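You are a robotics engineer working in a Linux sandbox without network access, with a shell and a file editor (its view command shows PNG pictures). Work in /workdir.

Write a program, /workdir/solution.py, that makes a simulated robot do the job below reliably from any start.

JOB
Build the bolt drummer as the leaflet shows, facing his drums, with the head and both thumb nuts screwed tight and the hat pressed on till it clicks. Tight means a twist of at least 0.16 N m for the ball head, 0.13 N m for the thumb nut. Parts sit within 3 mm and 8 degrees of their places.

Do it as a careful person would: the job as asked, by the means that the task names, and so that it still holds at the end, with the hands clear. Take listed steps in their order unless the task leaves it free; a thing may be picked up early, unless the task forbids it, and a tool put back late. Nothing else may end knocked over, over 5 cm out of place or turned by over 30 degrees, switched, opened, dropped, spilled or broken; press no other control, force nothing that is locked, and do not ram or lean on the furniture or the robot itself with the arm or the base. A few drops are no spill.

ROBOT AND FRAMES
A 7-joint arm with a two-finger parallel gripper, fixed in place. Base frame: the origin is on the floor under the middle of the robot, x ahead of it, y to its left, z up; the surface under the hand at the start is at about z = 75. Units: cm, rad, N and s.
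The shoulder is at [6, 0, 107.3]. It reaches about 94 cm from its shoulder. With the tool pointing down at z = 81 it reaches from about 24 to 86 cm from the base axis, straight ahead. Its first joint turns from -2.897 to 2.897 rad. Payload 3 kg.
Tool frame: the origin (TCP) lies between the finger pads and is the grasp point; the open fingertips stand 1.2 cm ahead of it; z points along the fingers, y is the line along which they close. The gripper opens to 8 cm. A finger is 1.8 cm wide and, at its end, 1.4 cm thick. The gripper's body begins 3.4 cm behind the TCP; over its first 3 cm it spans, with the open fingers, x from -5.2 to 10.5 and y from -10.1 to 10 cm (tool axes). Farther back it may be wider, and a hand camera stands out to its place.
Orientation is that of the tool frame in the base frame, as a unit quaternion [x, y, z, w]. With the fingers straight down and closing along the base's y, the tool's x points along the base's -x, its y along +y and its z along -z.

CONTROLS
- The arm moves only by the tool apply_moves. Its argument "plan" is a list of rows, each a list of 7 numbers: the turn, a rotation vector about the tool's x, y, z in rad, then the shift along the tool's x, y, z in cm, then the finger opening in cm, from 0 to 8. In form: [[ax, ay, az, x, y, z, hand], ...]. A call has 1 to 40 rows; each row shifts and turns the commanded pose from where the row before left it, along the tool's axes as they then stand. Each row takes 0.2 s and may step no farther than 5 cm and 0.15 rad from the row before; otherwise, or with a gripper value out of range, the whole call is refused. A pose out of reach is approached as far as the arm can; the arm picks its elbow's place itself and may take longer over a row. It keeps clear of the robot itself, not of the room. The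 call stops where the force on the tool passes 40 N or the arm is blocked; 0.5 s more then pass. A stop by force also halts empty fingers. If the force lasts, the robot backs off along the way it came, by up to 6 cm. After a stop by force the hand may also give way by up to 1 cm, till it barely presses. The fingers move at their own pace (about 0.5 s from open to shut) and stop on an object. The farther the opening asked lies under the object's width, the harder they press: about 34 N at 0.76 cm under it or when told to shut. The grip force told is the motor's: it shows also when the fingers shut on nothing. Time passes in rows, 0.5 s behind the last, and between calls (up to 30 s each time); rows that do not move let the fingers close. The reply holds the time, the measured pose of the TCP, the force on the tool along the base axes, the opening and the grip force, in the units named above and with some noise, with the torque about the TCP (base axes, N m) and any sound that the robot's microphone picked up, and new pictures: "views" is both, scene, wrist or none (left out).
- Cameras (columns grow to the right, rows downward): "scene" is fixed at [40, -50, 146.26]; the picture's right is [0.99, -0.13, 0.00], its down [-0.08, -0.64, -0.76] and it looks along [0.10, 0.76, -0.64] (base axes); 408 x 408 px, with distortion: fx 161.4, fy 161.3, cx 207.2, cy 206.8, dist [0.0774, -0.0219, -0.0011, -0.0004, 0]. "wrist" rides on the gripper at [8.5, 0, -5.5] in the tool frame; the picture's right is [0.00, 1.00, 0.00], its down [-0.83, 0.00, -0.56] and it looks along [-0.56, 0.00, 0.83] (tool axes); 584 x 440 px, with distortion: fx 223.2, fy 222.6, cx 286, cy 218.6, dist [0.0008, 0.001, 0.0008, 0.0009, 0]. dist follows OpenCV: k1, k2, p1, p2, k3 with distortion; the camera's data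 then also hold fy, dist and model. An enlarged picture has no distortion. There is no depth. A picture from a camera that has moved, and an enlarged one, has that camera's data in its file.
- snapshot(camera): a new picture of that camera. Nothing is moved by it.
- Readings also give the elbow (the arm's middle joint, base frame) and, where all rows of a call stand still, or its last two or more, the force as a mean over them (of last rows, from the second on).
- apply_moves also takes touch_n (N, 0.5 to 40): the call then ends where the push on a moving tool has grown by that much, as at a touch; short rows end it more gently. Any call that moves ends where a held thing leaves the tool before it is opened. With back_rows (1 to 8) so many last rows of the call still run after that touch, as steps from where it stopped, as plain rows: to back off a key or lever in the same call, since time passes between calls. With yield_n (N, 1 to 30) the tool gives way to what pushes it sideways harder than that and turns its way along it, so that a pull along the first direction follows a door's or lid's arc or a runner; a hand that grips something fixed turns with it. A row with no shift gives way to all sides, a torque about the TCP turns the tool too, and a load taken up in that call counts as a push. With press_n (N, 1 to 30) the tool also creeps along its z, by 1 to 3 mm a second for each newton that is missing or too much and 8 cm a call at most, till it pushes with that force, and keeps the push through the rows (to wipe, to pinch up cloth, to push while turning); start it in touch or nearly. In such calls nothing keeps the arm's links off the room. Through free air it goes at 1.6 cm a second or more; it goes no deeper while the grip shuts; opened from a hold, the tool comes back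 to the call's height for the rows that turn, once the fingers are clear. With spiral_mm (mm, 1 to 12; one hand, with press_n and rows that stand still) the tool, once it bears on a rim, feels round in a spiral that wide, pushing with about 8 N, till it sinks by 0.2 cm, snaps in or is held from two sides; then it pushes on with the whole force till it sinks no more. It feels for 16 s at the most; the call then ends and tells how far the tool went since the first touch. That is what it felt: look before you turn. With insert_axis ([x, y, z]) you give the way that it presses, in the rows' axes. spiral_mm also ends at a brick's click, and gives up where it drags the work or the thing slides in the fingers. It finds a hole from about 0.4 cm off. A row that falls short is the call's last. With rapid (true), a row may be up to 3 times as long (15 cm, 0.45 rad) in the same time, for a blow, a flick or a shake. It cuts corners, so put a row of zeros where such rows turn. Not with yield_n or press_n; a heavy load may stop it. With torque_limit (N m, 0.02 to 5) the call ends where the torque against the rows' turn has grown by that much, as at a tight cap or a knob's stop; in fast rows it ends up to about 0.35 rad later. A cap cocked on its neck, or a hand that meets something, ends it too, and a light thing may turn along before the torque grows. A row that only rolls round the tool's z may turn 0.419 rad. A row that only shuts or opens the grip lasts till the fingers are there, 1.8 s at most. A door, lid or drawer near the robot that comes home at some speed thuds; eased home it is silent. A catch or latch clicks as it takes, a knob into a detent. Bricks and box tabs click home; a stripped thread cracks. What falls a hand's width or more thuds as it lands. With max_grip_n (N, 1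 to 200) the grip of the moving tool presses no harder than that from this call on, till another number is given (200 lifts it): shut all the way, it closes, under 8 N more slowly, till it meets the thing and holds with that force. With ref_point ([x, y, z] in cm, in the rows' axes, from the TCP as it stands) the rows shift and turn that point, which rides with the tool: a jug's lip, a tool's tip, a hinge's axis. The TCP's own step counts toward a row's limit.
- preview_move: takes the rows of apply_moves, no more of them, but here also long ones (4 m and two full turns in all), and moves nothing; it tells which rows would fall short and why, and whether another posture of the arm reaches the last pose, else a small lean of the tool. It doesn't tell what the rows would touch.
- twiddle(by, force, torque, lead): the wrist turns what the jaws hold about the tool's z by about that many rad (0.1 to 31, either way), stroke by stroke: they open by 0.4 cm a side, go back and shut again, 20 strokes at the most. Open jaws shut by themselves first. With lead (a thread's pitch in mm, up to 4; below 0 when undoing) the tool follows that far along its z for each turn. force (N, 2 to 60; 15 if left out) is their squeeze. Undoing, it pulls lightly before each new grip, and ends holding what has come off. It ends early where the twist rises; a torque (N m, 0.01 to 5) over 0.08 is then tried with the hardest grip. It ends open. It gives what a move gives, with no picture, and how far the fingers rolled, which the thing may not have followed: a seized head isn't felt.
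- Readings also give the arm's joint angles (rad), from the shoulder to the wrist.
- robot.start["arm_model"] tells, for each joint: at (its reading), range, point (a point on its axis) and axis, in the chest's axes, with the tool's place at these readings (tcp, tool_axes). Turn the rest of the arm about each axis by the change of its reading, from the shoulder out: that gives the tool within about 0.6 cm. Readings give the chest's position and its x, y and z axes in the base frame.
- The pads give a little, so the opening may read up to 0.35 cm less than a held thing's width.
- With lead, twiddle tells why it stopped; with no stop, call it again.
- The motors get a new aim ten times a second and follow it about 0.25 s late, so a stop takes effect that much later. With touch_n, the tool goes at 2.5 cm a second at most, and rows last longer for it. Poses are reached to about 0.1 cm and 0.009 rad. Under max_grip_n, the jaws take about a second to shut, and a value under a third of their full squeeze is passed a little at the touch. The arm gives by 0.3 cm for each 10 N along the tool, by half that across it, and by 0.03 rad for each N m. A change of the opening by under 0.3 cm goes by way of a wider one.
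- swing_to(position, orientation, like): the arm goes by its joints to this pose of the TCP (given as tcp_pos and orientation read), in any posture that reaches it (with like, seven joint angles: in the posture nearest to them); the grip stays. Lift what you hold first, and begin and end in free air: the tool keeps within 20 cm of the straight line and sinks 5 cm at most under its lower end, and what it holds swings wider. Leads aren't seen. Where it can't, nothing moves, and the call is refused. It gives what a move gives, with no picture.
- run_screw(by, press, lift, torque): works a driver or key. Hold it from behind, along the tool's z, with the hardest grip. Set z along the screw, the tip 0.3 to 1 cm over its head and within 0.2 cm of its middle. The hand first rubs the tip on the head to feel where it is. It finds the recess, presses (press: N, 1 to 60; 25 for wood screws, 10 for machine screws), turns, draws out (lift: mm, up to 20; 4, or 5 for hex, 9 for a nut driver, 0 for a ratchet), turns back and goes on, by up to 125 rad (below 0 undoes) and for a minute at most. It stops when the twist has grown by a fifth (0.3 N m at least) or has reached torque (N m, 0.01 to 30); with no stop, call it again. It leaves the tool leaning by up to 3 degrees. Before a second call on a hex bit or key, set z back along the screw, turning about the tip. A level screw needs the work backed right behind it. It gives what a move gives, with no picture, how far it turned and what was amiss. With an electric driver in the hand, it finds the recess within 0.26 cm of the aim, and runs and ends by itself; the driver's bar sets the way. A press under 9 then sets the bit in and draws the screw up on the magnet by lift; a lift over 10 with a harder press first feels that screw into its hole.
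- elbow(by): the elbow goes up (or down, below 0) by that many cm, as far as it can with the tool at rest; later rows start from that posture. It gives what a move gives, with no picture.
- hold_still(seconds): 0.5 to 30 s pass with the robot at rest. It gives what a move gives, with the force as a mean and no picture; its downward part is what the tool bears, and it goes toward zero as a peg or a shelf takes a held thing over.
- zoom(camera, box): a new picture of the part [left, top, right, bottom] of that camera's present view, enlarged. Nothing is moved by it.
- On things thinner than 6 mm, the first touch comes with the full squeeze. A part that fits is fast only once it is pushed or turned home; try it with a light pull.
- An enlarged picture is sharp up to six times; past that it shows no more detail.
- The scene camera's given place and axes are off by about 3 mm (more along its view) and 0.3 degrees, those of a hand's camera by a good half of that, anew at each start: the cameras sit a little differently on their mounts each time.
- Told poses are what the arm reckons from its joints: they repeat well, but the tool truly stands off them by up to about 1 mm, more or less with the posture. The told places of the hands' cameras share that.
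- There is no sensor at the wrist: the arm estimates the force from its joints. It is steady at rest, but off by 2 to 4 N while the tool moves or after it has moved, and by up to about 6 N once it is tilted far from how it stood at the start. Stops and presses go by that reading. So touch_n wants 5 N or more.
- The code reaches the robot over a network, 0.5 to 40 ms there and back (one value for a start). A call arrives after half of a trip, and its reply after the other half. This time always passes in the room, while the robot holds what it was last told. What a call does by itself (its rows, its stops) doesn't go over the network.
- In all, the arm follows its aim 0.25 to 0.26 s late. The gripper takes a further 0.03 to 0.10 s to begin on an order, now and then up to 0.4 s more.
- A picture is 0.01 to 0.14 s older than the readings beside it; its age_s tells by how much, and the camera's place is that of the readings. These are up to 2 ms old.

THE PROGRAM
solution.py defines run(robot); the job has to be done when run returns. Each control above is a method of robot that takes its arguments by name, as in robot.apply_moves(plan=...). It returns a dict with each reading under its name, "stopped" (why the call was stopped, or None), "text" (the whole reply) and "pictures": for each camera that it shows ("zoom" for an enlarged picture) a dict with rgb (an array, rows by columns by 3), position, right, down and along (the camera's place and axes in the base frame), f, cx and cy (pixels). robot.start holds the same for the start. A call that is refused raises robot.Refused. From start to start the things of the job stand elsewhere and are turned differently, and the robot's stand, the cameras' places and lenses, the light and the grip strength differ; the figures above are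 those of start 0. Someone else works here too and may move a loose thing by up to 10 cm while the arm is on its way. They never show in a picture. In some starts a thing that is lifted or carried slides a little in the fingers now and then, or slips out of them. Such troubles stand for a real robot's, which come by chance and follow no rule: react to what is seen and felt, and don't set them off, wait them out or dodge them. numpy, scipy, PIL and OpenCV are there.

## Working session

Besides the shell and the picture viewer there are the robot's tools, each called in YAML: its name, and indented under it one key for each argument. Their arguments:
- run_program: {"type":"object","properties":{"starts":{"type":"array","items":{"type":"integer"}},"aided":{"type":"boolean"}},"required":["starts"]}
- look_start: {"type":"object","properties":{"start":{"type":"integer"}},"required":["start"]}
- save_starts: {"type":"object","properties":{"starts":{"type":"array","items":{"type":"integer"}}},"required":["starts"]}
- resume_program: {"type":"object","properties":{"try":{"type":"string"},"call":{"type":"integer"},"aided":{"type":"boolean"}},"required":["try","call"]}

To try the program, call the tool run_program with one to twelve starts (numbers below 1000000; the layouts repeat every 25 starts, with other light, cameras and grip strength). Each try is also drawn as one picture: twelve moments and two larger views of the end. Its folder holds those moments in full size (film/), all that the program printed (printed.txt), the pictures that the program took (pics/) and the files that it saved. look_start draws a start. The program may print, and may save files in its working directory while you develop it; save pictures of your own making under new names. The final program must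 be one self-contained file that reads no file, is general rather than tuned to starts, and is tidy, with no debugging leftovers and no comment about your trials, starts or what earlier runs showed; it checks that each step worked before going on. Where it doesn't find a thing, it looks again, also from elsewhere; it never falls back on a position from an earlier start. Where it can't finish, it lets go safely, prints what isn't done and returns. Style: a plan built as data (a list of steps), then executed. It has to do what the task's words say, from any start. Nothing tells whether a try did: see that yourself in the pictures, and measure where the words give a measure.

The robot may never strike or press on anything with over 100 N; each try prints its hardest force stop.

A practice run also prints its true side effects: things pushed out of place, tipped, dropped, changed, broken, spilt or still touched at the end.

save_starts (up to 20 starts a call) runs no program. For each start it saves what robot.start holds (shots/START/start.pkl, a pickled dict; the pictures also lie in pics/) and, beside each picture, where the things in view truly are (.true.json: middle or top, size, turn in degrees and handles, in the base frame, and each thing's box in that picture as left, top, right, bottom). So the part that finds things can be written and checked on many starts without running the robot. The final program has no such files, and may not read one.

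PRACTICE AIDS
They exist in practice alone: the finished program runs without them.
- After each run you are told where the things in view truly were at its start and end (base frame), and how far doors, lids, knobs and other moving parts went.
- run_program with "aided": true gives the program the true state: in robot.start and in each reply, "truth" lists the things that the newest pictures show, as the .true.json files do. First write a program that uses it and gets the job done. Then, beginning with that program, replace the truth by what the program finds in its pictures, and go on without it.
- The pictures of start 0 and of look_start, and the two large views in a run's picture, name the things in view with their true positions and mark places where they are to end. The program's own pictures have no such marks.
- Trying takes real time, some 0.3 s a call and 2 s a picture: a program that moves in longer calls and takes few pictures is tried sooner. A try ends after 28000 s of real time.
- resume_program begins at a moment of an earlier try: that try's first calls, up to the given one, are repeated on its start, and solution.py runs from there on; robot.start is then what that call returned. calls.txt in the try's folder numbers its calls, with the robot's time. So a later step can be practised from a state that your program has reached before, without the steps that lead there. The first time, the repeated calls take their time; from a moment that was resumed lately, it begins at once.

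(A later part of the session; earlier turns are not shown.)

```bash
cd /workdir && cat src/i_plan.py src/k_job.py; for f in lib.py tplan.py tdiag.py x_log.py x_survey.py build.py ed.py rp.py tfind.py; do echo "#### $f"; cat dev/$f; done
```

```text
# ---------------------------------------------------------------- planning how to move a part

PAD_POINTS = [(0, 0.2, 0), (0, 0.5, 0.05), (0, 0.8, 0.2),  # where on a pad a part may lie: x, z and cost
              (0.3, 0.7, 0.25), (-0.3, 0.7, 0.25), (0.58, 0.88, 0.6), (-0.58, 0.88, 0.6)]
LETTING_GO = 0.8  # how far the fingers open to let go


class Seat(NamedTuple):
    """Where a part is to be put."""
    pose: np.ndarray
    lead: float = 0.0  # how far above that it first meets its post

    @property
    def drop(self):
        """How far it may slide down by itself."""
        return max(self.lead - 1.0, 0.1)


class Grasp(NamedTuple):
    pose: np.ndarray  # of the tool, in the part's frame
    width: float
    cost: float


class Move(NamedTuple):
    cost: float
    grasp: Grasp
    seat: Seat


@cache
def grasps(kind):
    return [Grasp(downward(deg(way + 90), middle) @ turn(Y * pitch) @ shift(-x, 0, -z), width, cost + pad_cost)
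            for middle, way, width, cost in kind.pinches
            for pitch in deg(np.arange(-135, 136, 7.5)) for x, z, pad_cost in PAD_POINTS]


def cheapest(bounds, cost_of, enough):
    """The least (cost, index, detail) by cost_of, trying indices in the order of lower bounds for their costs."""
    best = np.inf, None, None
    for index in np.argsort(bounds):
        if bounds[index] >= best[0] or not enough:
            break
        cost, detail = cost_of(index)
        enough -= np.isfinite(cost)
        best = (cost, index, detail) if cost < best[0] else best
    return best


class Planner:
    """Finds grasps that suit both where a part lies and where it goes; room is all but that part."""

    def __init__(self, kind, room, shoulder, shunned=()):
        self.kind, self.room, self.shoulder, self.shunned = kind, room, shoulder, shunned
        self.corners = np.vstack([block.faces.reshape(-1, 3) for block in HAND[:3]])
        self.corners = np.vstack([np.unique(self.corners, axis=0), corners((-0.9, 0.9), (-1.5, 1.5), (1.2,))])

    def bounds(self, tools, drop=0.0):
        """The least that some tool poses cost: for their lean, the arm's strain and their height over the ground."""
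        lean, bounds = np.arccos(np.clip(-tools[..., 2, 2], -1, 1)), np.full(tools.shape[:-2], np.inf)
        tools, fair = tools[lean < deg(65)], lean < deg(65)
        points = self.corners @ tools[:, :3, :3].transpose(0, 2, 1) + tools[:, None, :3, 3]
        low = np.maximum((ground_under(points) + 0.1 - points[..., 2]).max(-1, initial=0), 0)
        bounds[fair] = np.where(low > drop, np.inf, Posture(tools, self.shoulder).strain + (lean[fair] / 0.6) ** 2)
        return bounds

    def pick_cost(self, tool, width, room):
        """What a pick costs for its tightness, and the opening to come down with."""
        cost = sum(1.5 for other in self.shunned if np.abs(other - tool).max() < 0.4)
        if not room.touches(tool, fingers(round(width + 0.3, 1)).solids, 0.08):
            for spare, margin, tightness in ((1.6, 0.3, 0), (1.4, 0.1, 0.3), (2.6, 0.1, 0.4), (0.7, 0.1, 0.8)):
                if room.headroom(tool, min(width + spare, 8), margin) <= 0:
                    return cost + tightness, min(width + spare, 8)
        return np.inf, None

    def put_cost(self, tool, width, seat):
        """What putting a part costs for how far above its seat the hand must stop, and that height."""
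        height = max(self.room.headroom(tool, width + LETTING_GO, 0.12), 0)
        if height <= seat.drop:
            height = max(height, self.room.rise(tool, fingers(round(width, 1)).solids, 0.12))
        return (height * (0.3 if self.kind.sides else 0.12) if height <= seat.drop else np.inf), height

    def best_put(self, tools, bounds, width, seat):
        def cost_of(i):
            cost, height = self.put_cost(tools[i], width, seat)
            return bounds[i] + cost, height
        return cheapest(bounds, cost_of, 5)

    def put(self, held, width, seat, near=None):
        """For a part held so: the cost, its pose on the seat and the height to let go at. Near is a tool pose to keep to."""
        poses = seat.pose @ self.kind.alike
        tools = poses @ inverse(held)
        bounds = self.bounds(tools, seat.drop)
        if near is not None:
            bounds += 3 * np.minimum(np.abs(tools - near)[:, :3, :3].max((1, 2)), 0.3)
        cost, index, height = self.best_put(tools, bounds, width, seat)
        return cost, None if index is None else poses[index], height

    def options(self, pose, drop=0.0):
        """The tool poses of all grasps (rows) on a part in all its like poses (columns), and their bounds."""
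        tools = (pose @ self.kind.alike)[None] @ np.array([grasp.pose for grasp in grasps(self.kind)])[:, None]
        return tools, self.bounds(tools, drop) + np.array([grasp.cost / 2 for grasp in grasps(self.kind)])[:, None]

    def move(self, pose, seat):
        """The best way to take a part from a pose straight to a seat, or None."""
        (picks, pick_bounds), (puts, put_bounds) = self.options(pose), self.options(seat.pose, seat.drop)
        room = self.room.plus((self.kind.shape, pose))

        def cost_of(g):
            width = grasps(self.kind)[g].width
            putting = self.best_put(puts[g], put_bounds[g], width, seat)[0]
            if np.isinf(putting):
                return np.inf, None
            picking, index, _ = cheapest(pick_bounds[g], lambda i: (
                pick_bounds[g, i] + self.pick_cost(picks[g, i], width, room)[0], None), 5)
            return picking + putting, index

        cost, g, index = cheapest(pick_bounds.min(1) + put_bounds.min(1), cost_of, 25)
        return None if g is None else Move(cost, grasps(self.kind)[g]._replace(pose=inverse(pose) @ picks[g, index]), seat)

    def parking_seats(self):
        """Ways to put the part down on free places of the board."""
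        grid = np.stack(np.meshgrid(np.arange(-30, 31, 1.5), np.arange(-11, 12, 1.5), [BOARD]), -1).reshape(-1, 3)
        free = np.minimum(KDTree(self.room.points[:, :2]).query(grid[:, :2])[0], PLATE_BLOCK.distance(grid + 0.5 * Z))
        worth = np.where(free > self.kind.shape.radius + 1, np.minimum(free, 7), -np.inf)
        worth -= np.abs(length((grid - self.shoulder)[:, :2]) - 62) / 6
        seats = []
        for _ in range(3):
            spot = grid[worth.argmax()]
            worth[length(grid - spot) < 10] -= 10
            seats += [Seat(shift(*spot) @ posture) for postures in self.kind.postures[:self.kind.steady]
                      for posture in postures[::1 + len(postures) // 14]]
        return seats

    def detour(self, pose, seat):
        """The best first move of two that take a part to a seat by way of a free place, or None."""
        picking, putting = self.options(pose)[1].min(1), self.options(seat.pose, seat.drop)[1].min(1)
        stops = self.parking_seats()
        between = np.array([self.options(shift(z=0.05) @ stop.pose)[1].min(1) for stop in stops])

        def cost_of(i):
            onward = self.move(stops[i].pose, seat)
            first = onward and self.move(pose, stops[i])
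            return (first.cost + onward.cost, first) if first else (np.inf, None)

        return cheapest((picking + between).min(1) + (between + putting).min(1), cost_of, 3)[2]


# ---------------------------------------------------------------- the job

class Step(NamedTuple):
    action: str  # a method of Builder
    name: str  # of the part
    seat: Seat
    thread: tuple = ()  # of a screwed part: its pitch, the height at which it takes, the twist to tighten it with


def on(support, z, name, yaw=0.0, action="slide_on", thread=()):
    """The step that puts a part over a post or pin (x, y, top) down to height z."""
    x, y, top = support
    return Step(action, name, Seat(shift(x, y, z) @ turn(Z * yaw), top - z - KIT[name].mouth), thread)


CENTRE_POST, LEFT_POST, RIGHT_POST = (0, 8.8, 86.6), (-8.21, 6.6, 83.46), (8.21, 6.6, 84.49)
LEFT_PIN, RIGHT_PIN, CROWN = (-4.2, 3, 80.2), (4.2, 3, 80.2), (0, 8.8, 88.25)

PLAN = [  # in the leaflet's order
    on(LEFT_PIN, PLATE, "brass sleeve"),
    on(RIGHT_PIN, PLATE, "brass sleeve"),
    on(CENTRE_POST, PLATE, "long nut"),
    Step("slide_on", "ball bearing", Seat(shift(0, 1.3, 78.73) @ turn(X * deg(90)), 0.7)),
    on(CENTRE_POST, 79.6, "wide washer"),
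    on(RIGHT_PIN, 79.1, "six-sided drum"),
    on(LEFT_PIN, 79.1, "copper drum"),
    on(CENTRE_POST, 79.85, "leg nut", yaw=deg(1)),  # tightening the head turns both nuts back a little
    on(RIGHT_POST, PLATE, "tall sleeve"),
    on(LEFT_POST, PLATE, "steel sleeve"),
    on(CENTRE_POST, 81.05, "coil spring"),
    on(LEFT_POST, 80.9, "small cymbal"),
    on(CENTRE_POST, 84.08, "arm nut", yaw=deg(2)),
    on(RIGHT_POST, 82.9, "large cymbal"),
    on(LEFT_POST, 81.35, "felt washer"),
    on(CENTRE_POST, 85.2, "ball head", action="screw_on", thread=(0.125, 0.45, 0.22)),
    on(LEFT_POST, 81.83, "small cymbal"),
    on(CROWN, 87.72, "hat", action="press_on"),
    on(LEFT_POST, 82.27, "thumb nut", action="screw_on", thread=(0.1, 0.62, 0.13)),
    on(RIGHT_POST, 83.37, "thumb nut", action="screw_on", thread=(0.1, 0.62, 0.13)),
]
#### lib.py
import glob,sys
sys.path.insert(0,'/workdir/dev')
for _f in sorted(glob.glob('/workdir/src/*.py')): exec(compile(open(_f).read(),_f,'exec'))
from io_ import *
np.set_printoptions(precision=3,suppress=True,linewidth=150)
def overlay(view,items,crop=None,covers=(),up=2,spacing=4):
    im=view.rgb.copy(); im=cv2.resize(im,None,fx=up,fy=up,interpolation=cv2.INTER_CUBIC); allp=[]
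    for k,(sh,po) in enumerate(items):
        p,t=seen_outline(sh,po,view,covers,spacing); uv=(view.project(p)+0.5)*up-0.5; allp.append(uv)
        for u in uv: cv2.circle(im,(int(u[0]*16),int(u[1]*16)),14,[(0,255,0),(255,0,255),(255,255,0)][k%3],-1,cv2.LINE_AA,4)
    if crop:
        uv=np.vstack(allp)
        if len(uv):
            c=(uv.min(0)+uv.max(0))/2; h=max(((uv.max(0)-uv.min(0))/2*crop).max(),40*up)
            im=cv2.getRectSubPix(im,(int(2*h),int(2*h)),(float(c[0]),float(c[1])))
        else: im=im[:400,:400]
    return im
def support(shape,pose,views,sigma=1.0,covers=()):
    w=[]
    for v in views:
        p,t=seen_outline(shape,pose,v,covers)
        if len(p): w.append(Trace(v,p,t,3*sigma).match(np.zeros(len(p)),sigma)[1])
    return np.concatenate(w).mean()
def model():
    return pickle.load(open('/workdir/runs/013_start1/model.pkl','rb'))
def raw_outline(shape,eye,step):
    return joined([s.outline(eye,step) for s in shape.solids+((shape.bore,) if shape.bore else ())])
def pose6(x): return shift(*x[3:6])@turn(x[:3])
def dimfit(make,p0,sd,pics,sig=(8,5,3,2,1.4,1,1,1),quiet=False):
    """make(p)->(items[(shape,pose,[pic idx])], corr or list of corr); p0, sd dicts"""
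    names=[k for k in p0 if sd.get(k,0)>0]; p=dict(p0); base=[V(q) for q in pics]; told=[v.pose.copy() for v in base]
    S=np.array([sd[k] for k in names])
    def cams(c): return [t@(c[i] if isinstance(c,list) else c) for i,t in enumerate(told)]
    for s in sig:
        items,c=make(p); C=cams(c); rec=[]
        for k,(sh,po,idx) in enumerate(items):
            for i in idx:
                v=base[i]; v.pose=C[i]; eye=carry(inverse(po),v.eye); step=4.0/v.scale(carry(po,sh.centre))*1.00137
                P,T=raw_outline(sh,eye,step)
                keep=(np.abs(sh.distance(P))<0.004)&(length(np.cross(T,unit(eye-P)))>0.2)&v.shows(carry(po,P))
                keep[keep]=~sh.hides(P[keep],eye,sh.SIGHT_STEPS)
                if keep.any(): rec.append((k,i,step,keep,Trace(v,carry(po,P[keep]),T[keep]@po[:3,:3].T,3*s)))
        J=[np.zeros((r[3].sum(),len(names))) for r in rec]
        for j,n in enumerate(names):
            q=dict(p); q[n]+=1e-5; it,c=make(q); C=cams(c)
            for r,(k,i,step,keep,tr) in enumerate(rec):
                sh,po,_=it[k]; v=base[i]; v.pose=C[i]; P,_=raw_outline(sh,carry(inverse(po),v.eye),step)
                if len(P)==len(keep):
                    d=((v.project(carry(po,P[keep]))-tr.pixels)*tr.normals).sum(1)/1e-5; d[np.abs(d)>5000]=0; J[r][:,j]=d
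        x=np.zeros(len(names)); off=np.array([p[k]-p0[k] for k in names])
        for _ in range(8):
            N=np.diag(1/S**2); g=-(off+x)/S**2; W=[]
            for (k,i,step,keep,tr),j in zip(rec,J):
                gap,w=tr.match(j@x,s); A=j.T*w/(2*s)**2; N=N+A@j; g=g+A@gap; W.append(w)
            x+=np.linalg.solve(N,g)
        for n,d in zip(names,x): p[n]+=d
    if not quiet:
        e=np.sqrt(np.diag(np.linalg.inv(N)))
        print('support',round(np.concatenate(W).mean(),3),' '.join(f'{n}={p[n]:.3f}' + (f'(±{ee:.2f})' if ee>0.02 else '') for n,ee in zip(names,e)))
    items,c=make(p)
    for v,C in zip(base,cams(c)): v.pose=C
    return p,base
def six(p,n): return pose6(np.array([p.get(n+k,0) for k in ('a','b','c','x','y','z')]))
def sixp(n,r,t): return {n+k:0.0 for k in 'abcxyz'},{n+k:v for k,v in zip('abcxyz',[*np.broadcast_to(r,3),*np.broadcast_to(t,3)])}
def V(p,corr=np.eye(4),B=np.eye(4)): return View(p,inverse(B)@told_pose(p)@corr)
def level(B): 
    L=turn(Z*np.arctan2(B[1,0],B[0,0])); L[:3,3]=carry(B,[0,5,77])-carry(L,[0,5,77]); return L
def data(s):
    d=survey(s); d['corr'],B=pickle.load(open('/workdir/dev/prep.pkl','rb'))[s]; d['B']=level(B)
    d['views']=[V(p,d['corr'],d['B']) for j,vc,p in d['survey']]; d['tiles']={}
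    for (j,vc,p),v in zip(d['survey'],d['views']): d['tiles'].setdefault((j,vc),[]).append(v)
    return d
NAMES=list(KIT)+['brass sleeve','small cymbal','thumb nut']
def data2(s):
    f=sorted(glob.glob(f'/workdir/runs/*_start{s}/survey.pkl'))[-1]; d=pickle.load(open(f,'rb'))
    d['tiles']=[(a,b,[View(p,pose,[(fingers(8.0),t)]) for p,pose,t in vs]) for a,b,vs in d['tiles']]
    T=[]
    for t in d['things']+survey(s%25)['things']:
        n={'steel hat':'hat'}.get(t['name'],t['name']); c=carry(inverse(d['origin']),t['centre'])
        if n in KIT and not any(o[0]==n and length(o[1]-c)<1.5 for o in T): T.append((n,c,t['tilt']))
    d['truth']=T; return d
#### tplan.py
exec(open('/workdir/dev/lib.py').read())
import time
def lean(T): return round(np.degrees(angle(T[:3,2],-Z)))
def desc(T,sh):
    P=Posture(T,sh); return f"lean {lean(T)}{'c' if T[2,0]<-.1 else ''} span {P.span:.0f} b {P.bend:.2f} sw {P.swivel:.1f} r {P.roll:.1f}"
for s in map(int,[a for a in sys.argv[1:] if a!='-v']):
    d=data2(s); sh=d['shoulder']; loose_=[Part(n,p) for n,p in pickle.load(open(f'/workdir/dev/parts{s}.pkl','rb'))]; built=[]; T0=time.time(); print('== start',s,sh.round())
    for st in PLAN:
        part=next((p for p in loose_ if p.name==st.name),None)
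        if part is None: continue
        loose_.remove(part); pl=Planner(part.kind,Room([p.body for p in loose_+built]),sh); t=time.time()
        m=pl.move(part.pose,st.seat); tag='direct'
        if m is None or m.cost>7:
            m2=pl.detour(part.pose,st.seat)
            if m2: tag=f'DETOUR(direct {m and round(m.cost,1)}) to {m2.seat.pose[:3,3].round()} {m2.seat.pose[:3,2].round(1)}'; m=m2
        if m is None: print(f'{st.name:14s} NONE',part.middle.round(1),part.pose[:3,2].round(2),round(time.time()-t,1))
        else:
            c,pose,h=pl.put(inverse(m.grasp.pose),m.grasp.width,m.seat)
            if '-v' in sys.argv or m.cost>2.5 or tag!='direct' or time.time()-t>4: print(f'{st.name:14s}',tag,f'cost {m.cost:.1f} g {m.grasp.cost:.2f} w {m.grasp.width} |',desc(part.pose@m.grasp.pose,sh),'|',desc(pose@m.grasp.pose,sh),f'h {h:.1f} t {time.time()-t:.1f}')
        built.append(Part(st.name,st.seat.pose))
    print('time',round(time.time()-T0))
#### tdiag.py
exec(open('/workdir/dev/lib.py').read())
for arg in sys.argv[1:]:
    s,name=arg.split(':'); name=name.replace('_',' '); d=data2(int(s)); sh=d['shoulder']
    parts=[Part(n,p) for n,p in pickle.load(open(f'/workdir/dev/parts{s}.pkl','rb'))]; part=[p for p in parts if p.name==name][0]
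    pl=Planner(part.kind,Room([p.body for p in parts if p is not part]),sh); room=pl.room.plus(part.body)
    T,Bd=pl.options(part.pose); W=np.repeat([g.width for g in grasps(part.kind)],T.shape[1]); T=T.reshape(-1,4,4); Bd=Bd.ravel()
    lean=np.degrees(np.arccos(-T[:,2,2])); k=lean<65; T,Bd,W,lean=T[k],Bd[k],W[k],lean[k]; P=Posture(T,sh)
    pts=pl.corners@T[:,:3,:3].transpose(0,2,1)+T[:,None,:3,3]; low=(ground_under(pts)+.1-pts[...,2]).max(-1)
    print('==',arg,'x',part.pose[:3,0].round(2),'y',part.pose[:3,1].round(2),'finite',np.isfinite(Bd).sum(),'of',len(T))
    v=np.stack([(P.span-71.3)/1,(0.27-P.bend)*8,(P.swivel-1.8)*4,(P.roll-1.9)*5,(-3.45-P.roll)*5,low*3]).clip(0).sum(0)
    for i in np.lexsort((lean,v))[[0,2,5,9,20]]:
        print(f' v {v[i]:.1f} lean {lean[i]:.0f} cam {T[i,2,0]:.2f} roll {T[i,2,1]:.2f} span {P.span[i]:.1f} b {P.bend[i]:.2f} sw {P.swivel[i]:.1f} r {P.roll[i]:.2f} low {low[i]:.2f} strain {P.strain[i]:.1f} w {W[i]} touch',room.touches(T[i],fingers(round(W[i]+.3,1)).solids,.08),'fing',round(room.rise(T[i],fingers(round(W[i]+.7,1)).solids,.1),1),'hand',[round(room.rise(T[i],[b],.3),1) for b in HAND])
#### x_log.py
import pickle,time
np.set_printoptions(precision=2,suppress=True,linewidth=170,legacy='1.25')
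_LOG=open('log.txt','w',buffering=1); _N=[0]
def note(*a): print('   #',*a,file=_LOG)
class Logged:
    def __init__(s,robot): s.r=robot; s.things=[]
    def __getattr__(s,k):
        f=getattr(s.r,k)
        if k in('start','Refused'): return f
        def g(**a):
            r=f(**a); _N[0]+=1
            for t in r.get('truth') or []:
                if not any(t['name']==o['name'] and length(np.subtract(t['centre'],o['centre']))<.3 for o in s.things): s.things.append(t)
            if 'tcp_pos' in r and k not in('zoom','snapshot'):
                o=_ARM[0].origin if _ARM else np.eye(4)
                print(_N[0],k[:5],len(a.get('plan',[])),*[f'{x}={y}' for x,y in a.items() if x not in('plan','like','position','orientation')],'t',r['clock'],carry(inverse(o),r['tcp_pos']),'w',r['grip_width'],'q',np.round(r['joint angles'],1),'f',np.round(r['ft_force']),(r['stopped'] or '')[:90],*[l for l in r['text'].split('\n') if 'heard' in l],file=_LOG)
            else: print(_N[0],k,file=_LOG)
            return r
        return g
_ARM=[]; _init=Arm.__init__
def _new(self,robot): _init(self,robot); _ARM[:]=[self]
Arm.__init__=_new
#### x_survey.py
def run(robot):
    robot=Logged(robot); arm=Arm(robot); bench=Bench(arm,['hat']); tiles=[]
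    bench.find_board(); print(np.degrees(np.arctan2(arm.origin[1,0],arm.origin[0,0])).round(2),arm.origin[:3,3],np.degrees(turn_between(np.eye(4),arm.correction)),arm.correction[:3,3])
    def rec(views,a,b,names,known):
        tiles.append((a,b,[(v.picture,v.pose,v.covers[0][1]) for v in views])); return []
    globals()['recognise']=rec
    bench.survey(*WHOLE_DESK)
    pickle.dump(dict(tiles=tiles,things=robot.things,origin=arm.origin,shoulder=arm.shoulder,corr=arm.correction),open('survey.pkl','wb'))
#### build.py
"""python3 dev/build.py [extra.py ...] : src/*.py (+extras) -> solution.py"""
import glob,sys
s=''.join(open(f).read() for f in sorted(glob.glob('/workdir/src/*.py')))
for f in sys.argv[1:]: s+='\n\n'+open(f).read()
open('/workdir/solution.py','w').write(s); compile(s,'s','exec'); print(len(s.splitlines()),'lines')
#### ed.py
def sub(p,*pairs):
    p='/workdir/'+p; s=open(p).read()
    for a,b in zip(pairs[::2],pairs[1::2]):
        assert s.count(a)==1,(s.count(a),a)
        s=s.replace(a,b)
    open(p,'w').write(s)
#### rp.py
"""rp.py RUN first last cols [w] : montage of a run's pictures (rotated 180)"""
import sys,glob,cv2; sys.path.insert(0,'/workdir/dev')
from io_ import grid
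run=sys.argv[1]; fs=sorted(glob.glob(f'/workdir/runs/{run}*/pics/*.png'))
ids=[]
for t in sys.argv[2].split(','):
    a=t.split('-'); ids+=list(range(int(a[0]),int(a[-1])+1))
fs=[f for f in fs if int(f.split('/')[-1].split('_')[0]) in ids and 'scene' not in f]
grid([cv2.resize(cv2.imread(f)[::-1,::-1,::-1],(584,443)) for f in fs],int(sys.argv[3]),w=int(sys.argv[4]) if len(sys.argv)>4 else 380,labels=[f.split('/')[-1][:-4] for f in fs])
#### tfind.py
exec(open('/workdir/dev/lib.py').read())
import time
for s in map(int,sys.argv[1:]):
    d=data2(s); t0=time.time(); cands=[]; sure=[]; n=[0]
    g0=guesses_about
    def guesses_about(*a): n[0]+=1; return g0(*a)
    for a,b,vs in d['tiles']:
        f=recognise(vs,a,b,sorted(set(NAMES)),[p.body for p in sure]); cands+=f
        sure=[p for p in picked_out(cands,NAMES) if p.certain]
    guesses_about=g0
    parts=picked_out(cands,NAMES); T=d['truth']; used=set(); line=[]
    print('== start',s,'time',round(time.time()-t0,1),'spots',n[0],'parts',len(parts),'truth',len(T))
    for p in parts:
        c=carry(p.pose,p.kind.shape.centre); m=[i for i,t in enumerate(T) if t[0]==p.name and length(t[1]-c)<.7]; used|=set(m)
        tilt=np.degrees(np.arccos(np.clip(abs(p.pose[2,2]) if p.kind.flips else p.pose[2,2],-1,1)))
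        rival=max([q for q in cands if q.name!=p.name and length(q.middle-p.middle)<1.5],key=lambda q:q.worth,default=None)
        tt=T[m[0]][2] if m else 0; tt=min(tt,180-tt) if p.kind.flips else tt
        if not m or not p.certain or (abs(tilt-tt)>3 and p.name!='ball bearing') or (rival and rival.worth>.6*p.worth):
            print('ok ' if m else 'BAD',f'{p.name:15s}',c.round(1),f'tilt {tilt:.0f}/{tt} sup {p.support:.2f} proof {p.proof:.1f}',rival and (rival.name,round(rival.worth/p.worth,2)))
    for i,t in enumerate(T):
        if i not in used: print('MISS',t[0],t[1].round(1),t[2])
    pickle.dump([(p.name,p.pose) for p in parts],open(f'/workdir/dev/parts{s}.pkl','wb'))
```

```bash
cd /workdir && cat dev/exp6.py dev/exp7.py dev/exp8.py; cat dev/exp3.py | head -70
```

```text
import pickle
np.set_printoptions(precision=3,suppress=True,linewidth=150)
def around(p,r): return p+corners((-r,r),(-r,r),(-r*.6,r*.6))
def run(robot):
    a=Arm(robot); B=shift(49.115,25.07,0.06)@turn(Z*deg(-45.06)); H=deg(45)
    a.opening=8; a.move(shift(0,0,8)@a.tool,downward(H,carry(B,[-14,-10,100]))); print(a.calibrate(),a.correction[:3,3])
    def up(z=95): a.move(placed(a.tool,a.tool[:3,3]*[1,1,0]+Z*z))
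    def goto(T,z=95): a.move(placed(a.tool,a.tool[:3,3]*[1,1,0]+Z*z),placed(T,T[:3,3]*[1,1,0]+Z*z),T)
    def err(T): return (a.tool[:3,3]-T[:3,3]).round(2),turn_between(T,a.tool).round(3)
    def pick(name,po,gz,w,h=H,G=None,hexa=False):
        sh=SHAPES[name]
        T=downward(h,carry(po,[0,0,gz])) if G is None else po@G
        a.opening=min(8,w+1.4)
        goto(T@shift(-6,0,-10)); v1=a.look(around(carry(po,sh.centre),sh.radius))
        a.move(shift(0,0,6)@T); v2=a.look(around(carry(po,sh.centre),sh.radius))
        if hexa:
            po=max((fit(sh,po@turn(Z*deg(k)),[v1,v2],loose((.01,.01,.1),.1),.15) for k in range(0,60,10)),key=lambda r:r[1])[0]
        po0=po; po=sweep(sh,po,[v1,v2],np.array([X,Y])*.8,.08); po,s=fit(sh,po,[v1,v2],loose((.01,.01,.05),.15),.15)
        print('PICK',name,'moved',po[:3,3]-po0[:3,3],round(s,2))
        if hexa:
            y=np.arctan2(po[1,0],po[0,0]); h=h+(y-h+deg(30))%deg(60)-deg(30)
        T=downward(h,carry(po,[0,0,gz])) if G is None else po@G
        a.move(shift(0,0,3)@T); e=err(shift(0,0,3)@T); ok=a.move(T,touch_n=7); print(' err',e,err(T),ok)
        a.grip(0,force=20); print(' width',a.width,a.reading['gripper_force'],a.reading['ft_force'])
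        return inverse(a.tool)@po
    def aim(name,held,seat,tip,free=True):
        sh=SHAPES[name]; nonlocal B
        def target():
            S=B@seat
            if free:
                T=S@inverse(held); k=np.arctan2(-T[1,0],-T[0,0]); S=S@turn(Z*wrap(H-k)) 
            return S@inverse(held)
        T=target(); lift=tip+2.0-seat[2,3]; tp=carry(B,[seat[0,3],seat[1,3],tip])
        goto(shift(0,0,lift+2)@T@shift(-7,0,0)); v1=a.look(around(tp,2.5))
        a.move(shift(0,0,lift)@T); v2=a.look(np.vstack([around(tp,1.5),carry(a.tool@held,sh.skin)]))
        cov=[(Shape(*fingers(a.width)),a.tool)]
        po,s=fit(sh,a.tool@held,[v2],loose((.02,.05,.02),(.1,.03,.1),a.tool),.2,cov); h2=inverse(a.tool)@po
        print(' held shift',h2[:3,3]-held[:3,3],turn_between(held,h2),round(s,2)); held=h2
        B2,s=fit(PLINTH,B,[v1,v2],loose(.001,.1),.15,cov+[(sh,po)],pivot=tp); print(' plinth',carry(B2@inverse(B),tp)-tp,round(s,2)); B=B2
        T=target(); a.move(shift(0,0,lift-1.5)@T); print(' err',err(shift(0,0,lift-1.5)@T))
        return T
    def put(name,held,seat,tip,low=0,free=True):
        T=aim(name,held,seat,tip,free)
        T=shift(0,0,max(0.05,low-T[2,3]))@T
        ok=a.move(T,touch_n=7,pace=.25); print(' in',ok,a.reading['stopped'],err(T),a.reading['ft_force'],a.width)
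        a.grip(a.width+1.0); up(93); v=a.look(around(carry(B,seat[:3,3]),4))
        po,s=fit(SHAPES[name],B@seat,[v],loose((.02,.02,.05),(.02,.02,.2)),.3); print(' seat',(inverse(B)@po)[:3,3],round(s,2),a.reading['clock'])
    def screw(name,held,seat,tip,lead,tq):
        T=aim(name,held,seat,tip)
        ok=a.move(T,touch_n=6); print(' in',ok,a.reading['stopped'],err(T),a.reading['ft_force'],a.width); a.look(around(a.tool[:3,3],2))
        return T
    up_=lambda x,y,z: shift(x,y,z+.06)
    def snd(r): return [l for l in r['text'].split('\n') if 'sound' in l or 'heard' in l or 'click' in l or 'crack' in l]
    put('large cymbal',pick('large cymbal',up_(24.73,38.87,76.72),.5,4.8),shift(8.21,6.6,82.9),84.5,low=0)
    put('felt washer',pick('felt washer',up_(38.85,25.45,76.42),1.3,1.4),shift(-8.21,6.6,81.4),83.5,low=0)
    put('small cymbal',pick('small cymbal',up_(75.67,12.7,76.72),.5,3.4),shift(-8.21,6.6,81.9),83.5,low=0)
    T=aim('hat',pick('hat',up_(43.55,10.45,75.6),1.45,1.6),shift(0,8.8,87.75),88.3)
    a.move(shift(0,0,.6)@T)
    for i in range(16):
        r=a.call('apply_moves',plan=[[0,0,0,0,0,.1,0]]); print('hat',round(r['tcp_pos'][2]-T[2,3],2),r['ft_force'],r['grip_width'],snd(r),r['stopped'],[k for k in r if 'sou' in k])
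        if r['ft_force'][2]>30 or r['stopped']: break
    a.grip(3); up(95); a.look(around(carry(B,[0,8.8,88]),2.5))
import pickle
np.set_printoptions(precision=3,suppress=True,linewidth=150)
def around(p,r): return p+corners((-r,r),(-r,r),(-r*.6,r*.6))
def run(robot):
    a=Arm(robot); B=shift(49.115,25.07,0.06)@turn(Z*deg(-45.06)); H=deg(45)
    a.opening=8; a.move(shift(0,0,8)@a.tool,downward(H,carry(B,[-14,-10,100]))); print(a.calibrate(),a.correction[:3,3])
    def up(z=95): a.move(placed(a.tool,a.tool[:3,3]*[1,1,0]+Z*z))
    def goto(T,z=95): a.move(placed(a.tool,a.tool[:3,3]*[1,1,0]+Z*z),placed(T,T[:3,3]*[1,1,0]+Z*z),T)
    def err(T): return (a.tool[:3,3]-T[:3,3]).round(2),turn_between(T,a.tool).round(3)
    def pick(name,po,gz,w,h=H,G=None,hexa=False):
        sh=SHAPES[name]
        T=downward(h,carry(po,[0,0,gz])) if G is None else po@G
        a.opening=min(8,w+1.4)
        goto(T@shift(-6,0,-10)); v1=a.look(around(carry(po,sh.centre),sh.radius))
        a.move(shift(0,0,6)@T); v2=a.look(around(carry(po,sh.centre),sh.radius))
        if hexa:
            po=max((fit(sh,po@turn(Z*deg(k)),[v1,v2],loose((.01,.01,.1),.1),.15) for k in range(0,60,10)),key=lambda r:r[1])[0]
        po0=po; po=sweep(sh,po,[v1,v2],np.array([X,Y])*.8,.08); po,s=fit(sh,po,[v1,v2],loose((.01,.01,.05),.15),.15)
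        print('PICK',name,'moved',po[:3,3]-po0[:3,3],round(s,2))
        if hexa:
            y=np.arctan2(po[1,0],po[0,0]); h=h+(y-h+deg(30))%deg(60)-deg(30)
        T=downward(h,carry(po,[0,0,gz])) if G is None else po@G
        a.move(shift(0,0,3)@T); e=err(shift(0,0,3)@T); ok=a.move(T,touch_n=7); print(' err',e,err(T),ok)
        a.grip(0,force=20); print(' width',a.width,a.reading['gripper_force'],a.reading['ft_force'])
        return inverse(a.tool)@po
    def aim(name,held,seat,tip,free=True,H=H):
        sh=SHAPES[name]; nonlocal B
        def target():
            S=B@seat
            if free:
                T=S@inverse(held); k=np.arctan2(-T[1,0],-T[0,0]); S=S@turn(Z*wrap(H-k)) 
            return S@inverse(held)
        T=target(); lift=tip+2.0-seat[2,3]; tp=carry(B,[seat[0,3],seat[1,3],tip])
        goto(shift(0,0,lift+2)@T@shift(-7,0,0)); v1=a.look(around(tp,2.5))
        a.move(shift(0,0,lift)@T); v2=a.look(np.vstack([around(tp,1.5),carry(a.tool@held,sh.skin)]))
        cov=[(Shape(*fingers(a.width)),a.tool)]
        po,s=fit(sh,a.tool@held,[v2],loose((.02,.05,.02),(.1,.03,.1),a.tool),.2,cov); h2=inverse(a.tool)@po
        print(' held shift',h2[:3,3]-held[:3,3],turn_between(held,h2),round(s,2)); held=h2
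        B2,s=fit(PLINTH,B,[v1,v2],loose(.001,.1),.15,cov+[(sh,po)],pivot=tp); print(' plinth',carry(B2@inverse(B),tp)-tp,round(s,2)); B=B2
        T=target(); a.move(shift(0,0,lift-1.5)@T); print(' err',err(shift(0,0,lift-1.5)@T))
        return T
    def put(name,held,seat,tip,low=0,free=True):
        T=aim(name,held,seat,tip,free)
        T=shift(0,0,max(0.05,low-T[2,3]))@T
        ok=a.move(T,touch_n=7,pace=.25); print(' in',ok,a.reading['stopped'],err(T),a.reading['ft_force'],a.width)
        a.grip(a.width+1.0); up(93); v=a.look(around(carry(B,seat[:3,3]),4))
        po,s=fit(SHAPES[name],B@seat,[v],loose((.02,.02,.05),(.02,.02,.2)),.3); print(' seat',(inverse(B)@po)[:3,3],round(s,2),a.reading['clock'])
    def screw(name,held,seat,tip,lead,tq):
        T=aim(name,held,seat,tip)
        ok=a.move(T,touch_n=6); print(' in',ok,a.reading['stopped'],err(T),a.reading['ft_force'],a.width); a.look(around(a.tool[:3,3],2))
        return T
    up_=lambda x,y,z: shift(x,y,z+.06)
    def snd(r): return [l for l in r['text'].split('\n') if 'sound' in l or 'heard' in l or 'click' in l or 'crack' in l]
    held=pick('thumb nut',up_(56.11,-1.09,75.6),1.35,1.8)
    seat=shift(-8.21,6.6,82.29); c=carry(B,seat[:3,3]); az=np.arctan2(c[1],c[0]-6); h0=az-1.40; h1=deg(-45+68); print('sector',np.degrees([h0,h1]))
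    T=aim('thumb nut',held,seat,83.46,H=h1)
    for i in range(22):
        r=a.call('apply_moves',plan=[[0,0,0,0,0,.1,0]]); print('nut',round(r['tcp_pos'][2]-T[2,3],2),r['ft_force'],r['grip_width'],snd(r),r['stopped'])
        if r['ft_force'][2]>5 or r['stopped']: break
    st=h1-h0; z=a.tool[2,3]; a.look(around(c+Z*.5,2))
    for k in range(34):
        a.grip(0,force=15 if k<18 else 25 if k<28 else 200)
        z-=0.125*st/2/np.pi*(1 if k<22 else 0)
        a.opening=0; P=placed(a.tool@turn(Z*st),[*a.tool[:2,3],z])
        r=a.call('apply_moves',plan=np.array(a.rows(a.tool,P,4)+a.rest(1)).tolist()); t1=r['ft_torque'][2]; f=r['ft_force']; w=r['grip_width']; s1=snd(r)
        a.grip(2.4); t2=a.reading['ft_torque'][2]
        print(k,'z',round(r['tcp_pos'][2]-T[2,3],2),'held',round(t1-t2,3),f,a.reading['ft_force'],w,s1,r['stopped'],round(r['clock']))
        a.move(placed(downward(h1,[0,0,0]),[*T[:2,3],z]))
        if k%6==5: a.look(around(c+Z*.5,2))
    up(95); v=a.look(around(c,2.5))
np.set_printoptions(precision=3,suppress=True,linewidth=150)
def around(p,r): return p+corners((-r,r),(-r,r),(-r*.6,r*.6))
def run(robot):
    a=Arm(robot); a.opening=2.4; T=a.tool@turn(Z*.2); a.move(T); c=T[:3,3]-Z*.8
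    def yaw(): return np.arctan2(-a.tool[1,0],-a.tool[0,0])
    for k in range(3):
        a.grip(0,force=200); L=[a.reading['ft_torque'][2]]
        for i in range(10):
            L.append(a.call('apply_moves',plan=[[0,0,.025,0,0,0,0]])['ft_torque'][2])
        for i in range(3): L.append(a.call('apply_moves',plan=[[0,0,0,0,0,0,0]])['ft_torque'][2])
        f=a.reading['ft_force']
        a.grip(2.4); print(L,a.reading['ft_torque'][2],f,a.reading['ft_force']); a.move(T)
    for k in range(6):
        a.grip(0,force=200); t0=a.reading['ft_torque'][2]
        t1=a.call('apply_moves',plan=[[0,0,.1,0,0,0,0]]*2)['ft_torque'][2]; f=a.reading['ft_force']
        t2=a.call('apply_moves',plan=[[0,0,0,0,0,0,2.4]])['ft_torque'][2]; print(t0,t1,t2,round(t1-t2,2),f,a.reading['ft_force']); a.opening=2.4; a.move(T)
    for tq in (.15,.15,.25):
        y=yaw(); r=a.call('twiddle',by=.6,lead=1.0,torque=tq,force=30); print(yaw()-y,r['clock'],[l for l in r['text'].split('\n') if ':' not in l[:18] or 'stop' in l]); a.move(T)
import pickle
np.set_printoptions(precision=3,suppress=True,linewidth=150)
def around(p,r): return p+corners((-r,r),(-r,r),(-r*.6,r*.6))
def run(robot):
    a=Arm(robot); B=shift(49.115,25.07,0.06)@turn(Z*deg(-45.06)); H=deg(45)
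    T=downward(H,carry(B,[-14,-10,100])); a.opening=8; a.move(shift(0,0,8)@a.tool); r=a.call('swing_to',position=T[:3,3].tolist(),orientation=Rotation.from_matrix(T[:3,:3]).as_quat().tolist(),like=[.9,0,0,2.3,0,.9,0]); print(r['joint angles'],r['stopped']); print(a.calibrate(),a.correction[:3,3])
    def up(z=95): a.move(placed(a.tool,a.tool[:3,3]*[1,1,0]+Z*z))
    def goto(T,z=95): a.move(placed(a.tool,a.tool[:3,3]*[1,1,0]+Z*z),placed(T,T[:3,3]*[1,1,0]+Z*z),T)
    def err(T): return (a.tool[:3,3]-T[:3,3]).round(2),turn_between(T,a.tool).round(3)
    def pick(name,po,gz,w,h=H,G=None,hexa=False):
        sh=SHAPES[name]
        T=downward(h,carry(po,[0,0,gz])) if G is None else po@G
        a.opening=min(8,w+1.4)
        goto(T@shift(-6,0,-10)); v1=a.look(around(carry(po,sh.centre),sh.radius))
        a.move(shift(0,0,6)@T); v2=a.look(around(carry(po,sh.centre),sh.radius))
        if hexa:
            po=max((fit(sh,po@turn(Z*deg(k)),[v1,v2],loose((.01,.01,.1),.1),.15) for k in range(0,60,10)),key=lambda r:r[1])[0]
        po0=po; po=sweep(sh,po,[v1,v2],np.array([X,Y])*.8,.08); po,s=fit(sh,po,[v1,v2],loose((.01,.01,.05),.15),.15)
        print('PICK',name,'moved',po[:3,3]-po0[:3,3],round(s,2))
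        if hexa:
            y=np.arctan2(po[1,0],po[0,0]); h=h+(y-h+deg(30))%deg(60)-deg(30)
        T=downward(h,carry(po,[0,0,gz])) if G is None else po@G
        a.move(shift(0,0,3)@T); e=err(shift(0,0,3)@T); ok=a.move(T,touch_n=7); print(' err',e,err(T),ok)
        a.grip(0,force=20); print(' width',a.width,a.reading['gripper_force'],a.reading['ft_force'])
        return inverse(a.tool)@po
    def aim(name,held,seat,tip,free=True):
        sh=SHAPES[name]; nonlocal B
        def target():
            S=B@seat
            if free:
                T=S@inverse(held); k=np.arctan2(-T[1,0],-T[0,0]); S=S@turn(Z*wrap(H-k)) 
            return S@inverse(held)
        T=target(); lift=tip+2.0-seat[2,3]; tp=carry(B,[seat[0,3],seat[1,3],tip])
        goto(shift(0,0,lift+2)@T@shift(-7,0,0)); v1=a.look(around(tp,2.5))
        a.move(shift(0,0,lift)@T); v2=a.look(np.vstack([around(tp,1.5),carry(a.tool@held,sh.skin)]))
        cov=[(Shape(*fingers(a.width)),a.tool)]
        po,s=fit(sh,a.tool@held,[v2],loose((.02,.05,.02),(.1,.03,.1),a.tool),.2,cov); h2=inverse(a.tool)@po
        print(' held shift',h2[:3,3]-held[:3,3],turn_between(held,h2),round(s,2)); held=h2
        B2,s=fit(PLINTH,B,[v1,v2],loose(.001,.1),.15,cov+[(sh,po)],pivot=tp); print(' plinth',carry(B2@inverse(B),tp)-tp,round(s,2)); B=B2
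        T=target(); a.move(shift(0,0,lift-1.5)@T); print(' err',err(shift(0,0,lift-1.5)@T))
        return T
    def put(name,held,seat,tip,low=0,free=True):
        T=aim(name,held,seat,tip,free)
        T=shift(0,0,max(0.05,low-T[2,3]))@T
        ok=a.move(T,touch_n=7); print(' in',ok,a.reading['stopped'],err(T),a.reading['ft_force'],a.width)
        a.grip(a.width+1.0); up(93); v=a.look(around(carry(B,seat[:3,3]),4))
        po,s=fit(SHAPES[name],B@seat,[v],loose((.02,.02,.05),(.02,.02,.2)),.3); print(' seat',(inverse(B)@po)[:3,3],round(s,2),a.reading['clock'])
    def screw(name,held,seat,tip,lead,tq):
        T=aim(name,held,seat,tip)
        ok=a.move(T,touch_n=6,pace=.12); print(' in',ok,a.reading['stopped'],err(T),a.reading['ft_force'],a.width); a.look(around(a.tool[:3,3],2))
        return T
    up_=lambda x,y,z: shift(x,y,z+.06)
    def tw(**k):
        z=a.tool[2,3]; r=a.call('twiddle',**k); print('TW',k,'|',r['stopped'],'| rolled',r['fingers rolled'],r['strokes'],'dz',round(a.tool[2,3]-z,2),'z',a.tool[2,3],r['ft_force'],r['ft_torque'],r['grip_width'],r['joint angles'][6],r['clock'],r['text'].split('strokes')[-1]); a.opening=a.width
    screw('ball head',pick('ball head',up_(55.74,44.28,75),2.05,2.5),shift(0,8.8,85.45),86.6,1.25,.2)
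    for i in range(5):
        tw(by=[1.5,6,31,31,6][i],force=15,lead=1.25,torque=0.22)
        a.look(around(a.tool[:3,3]-Z,4))
```

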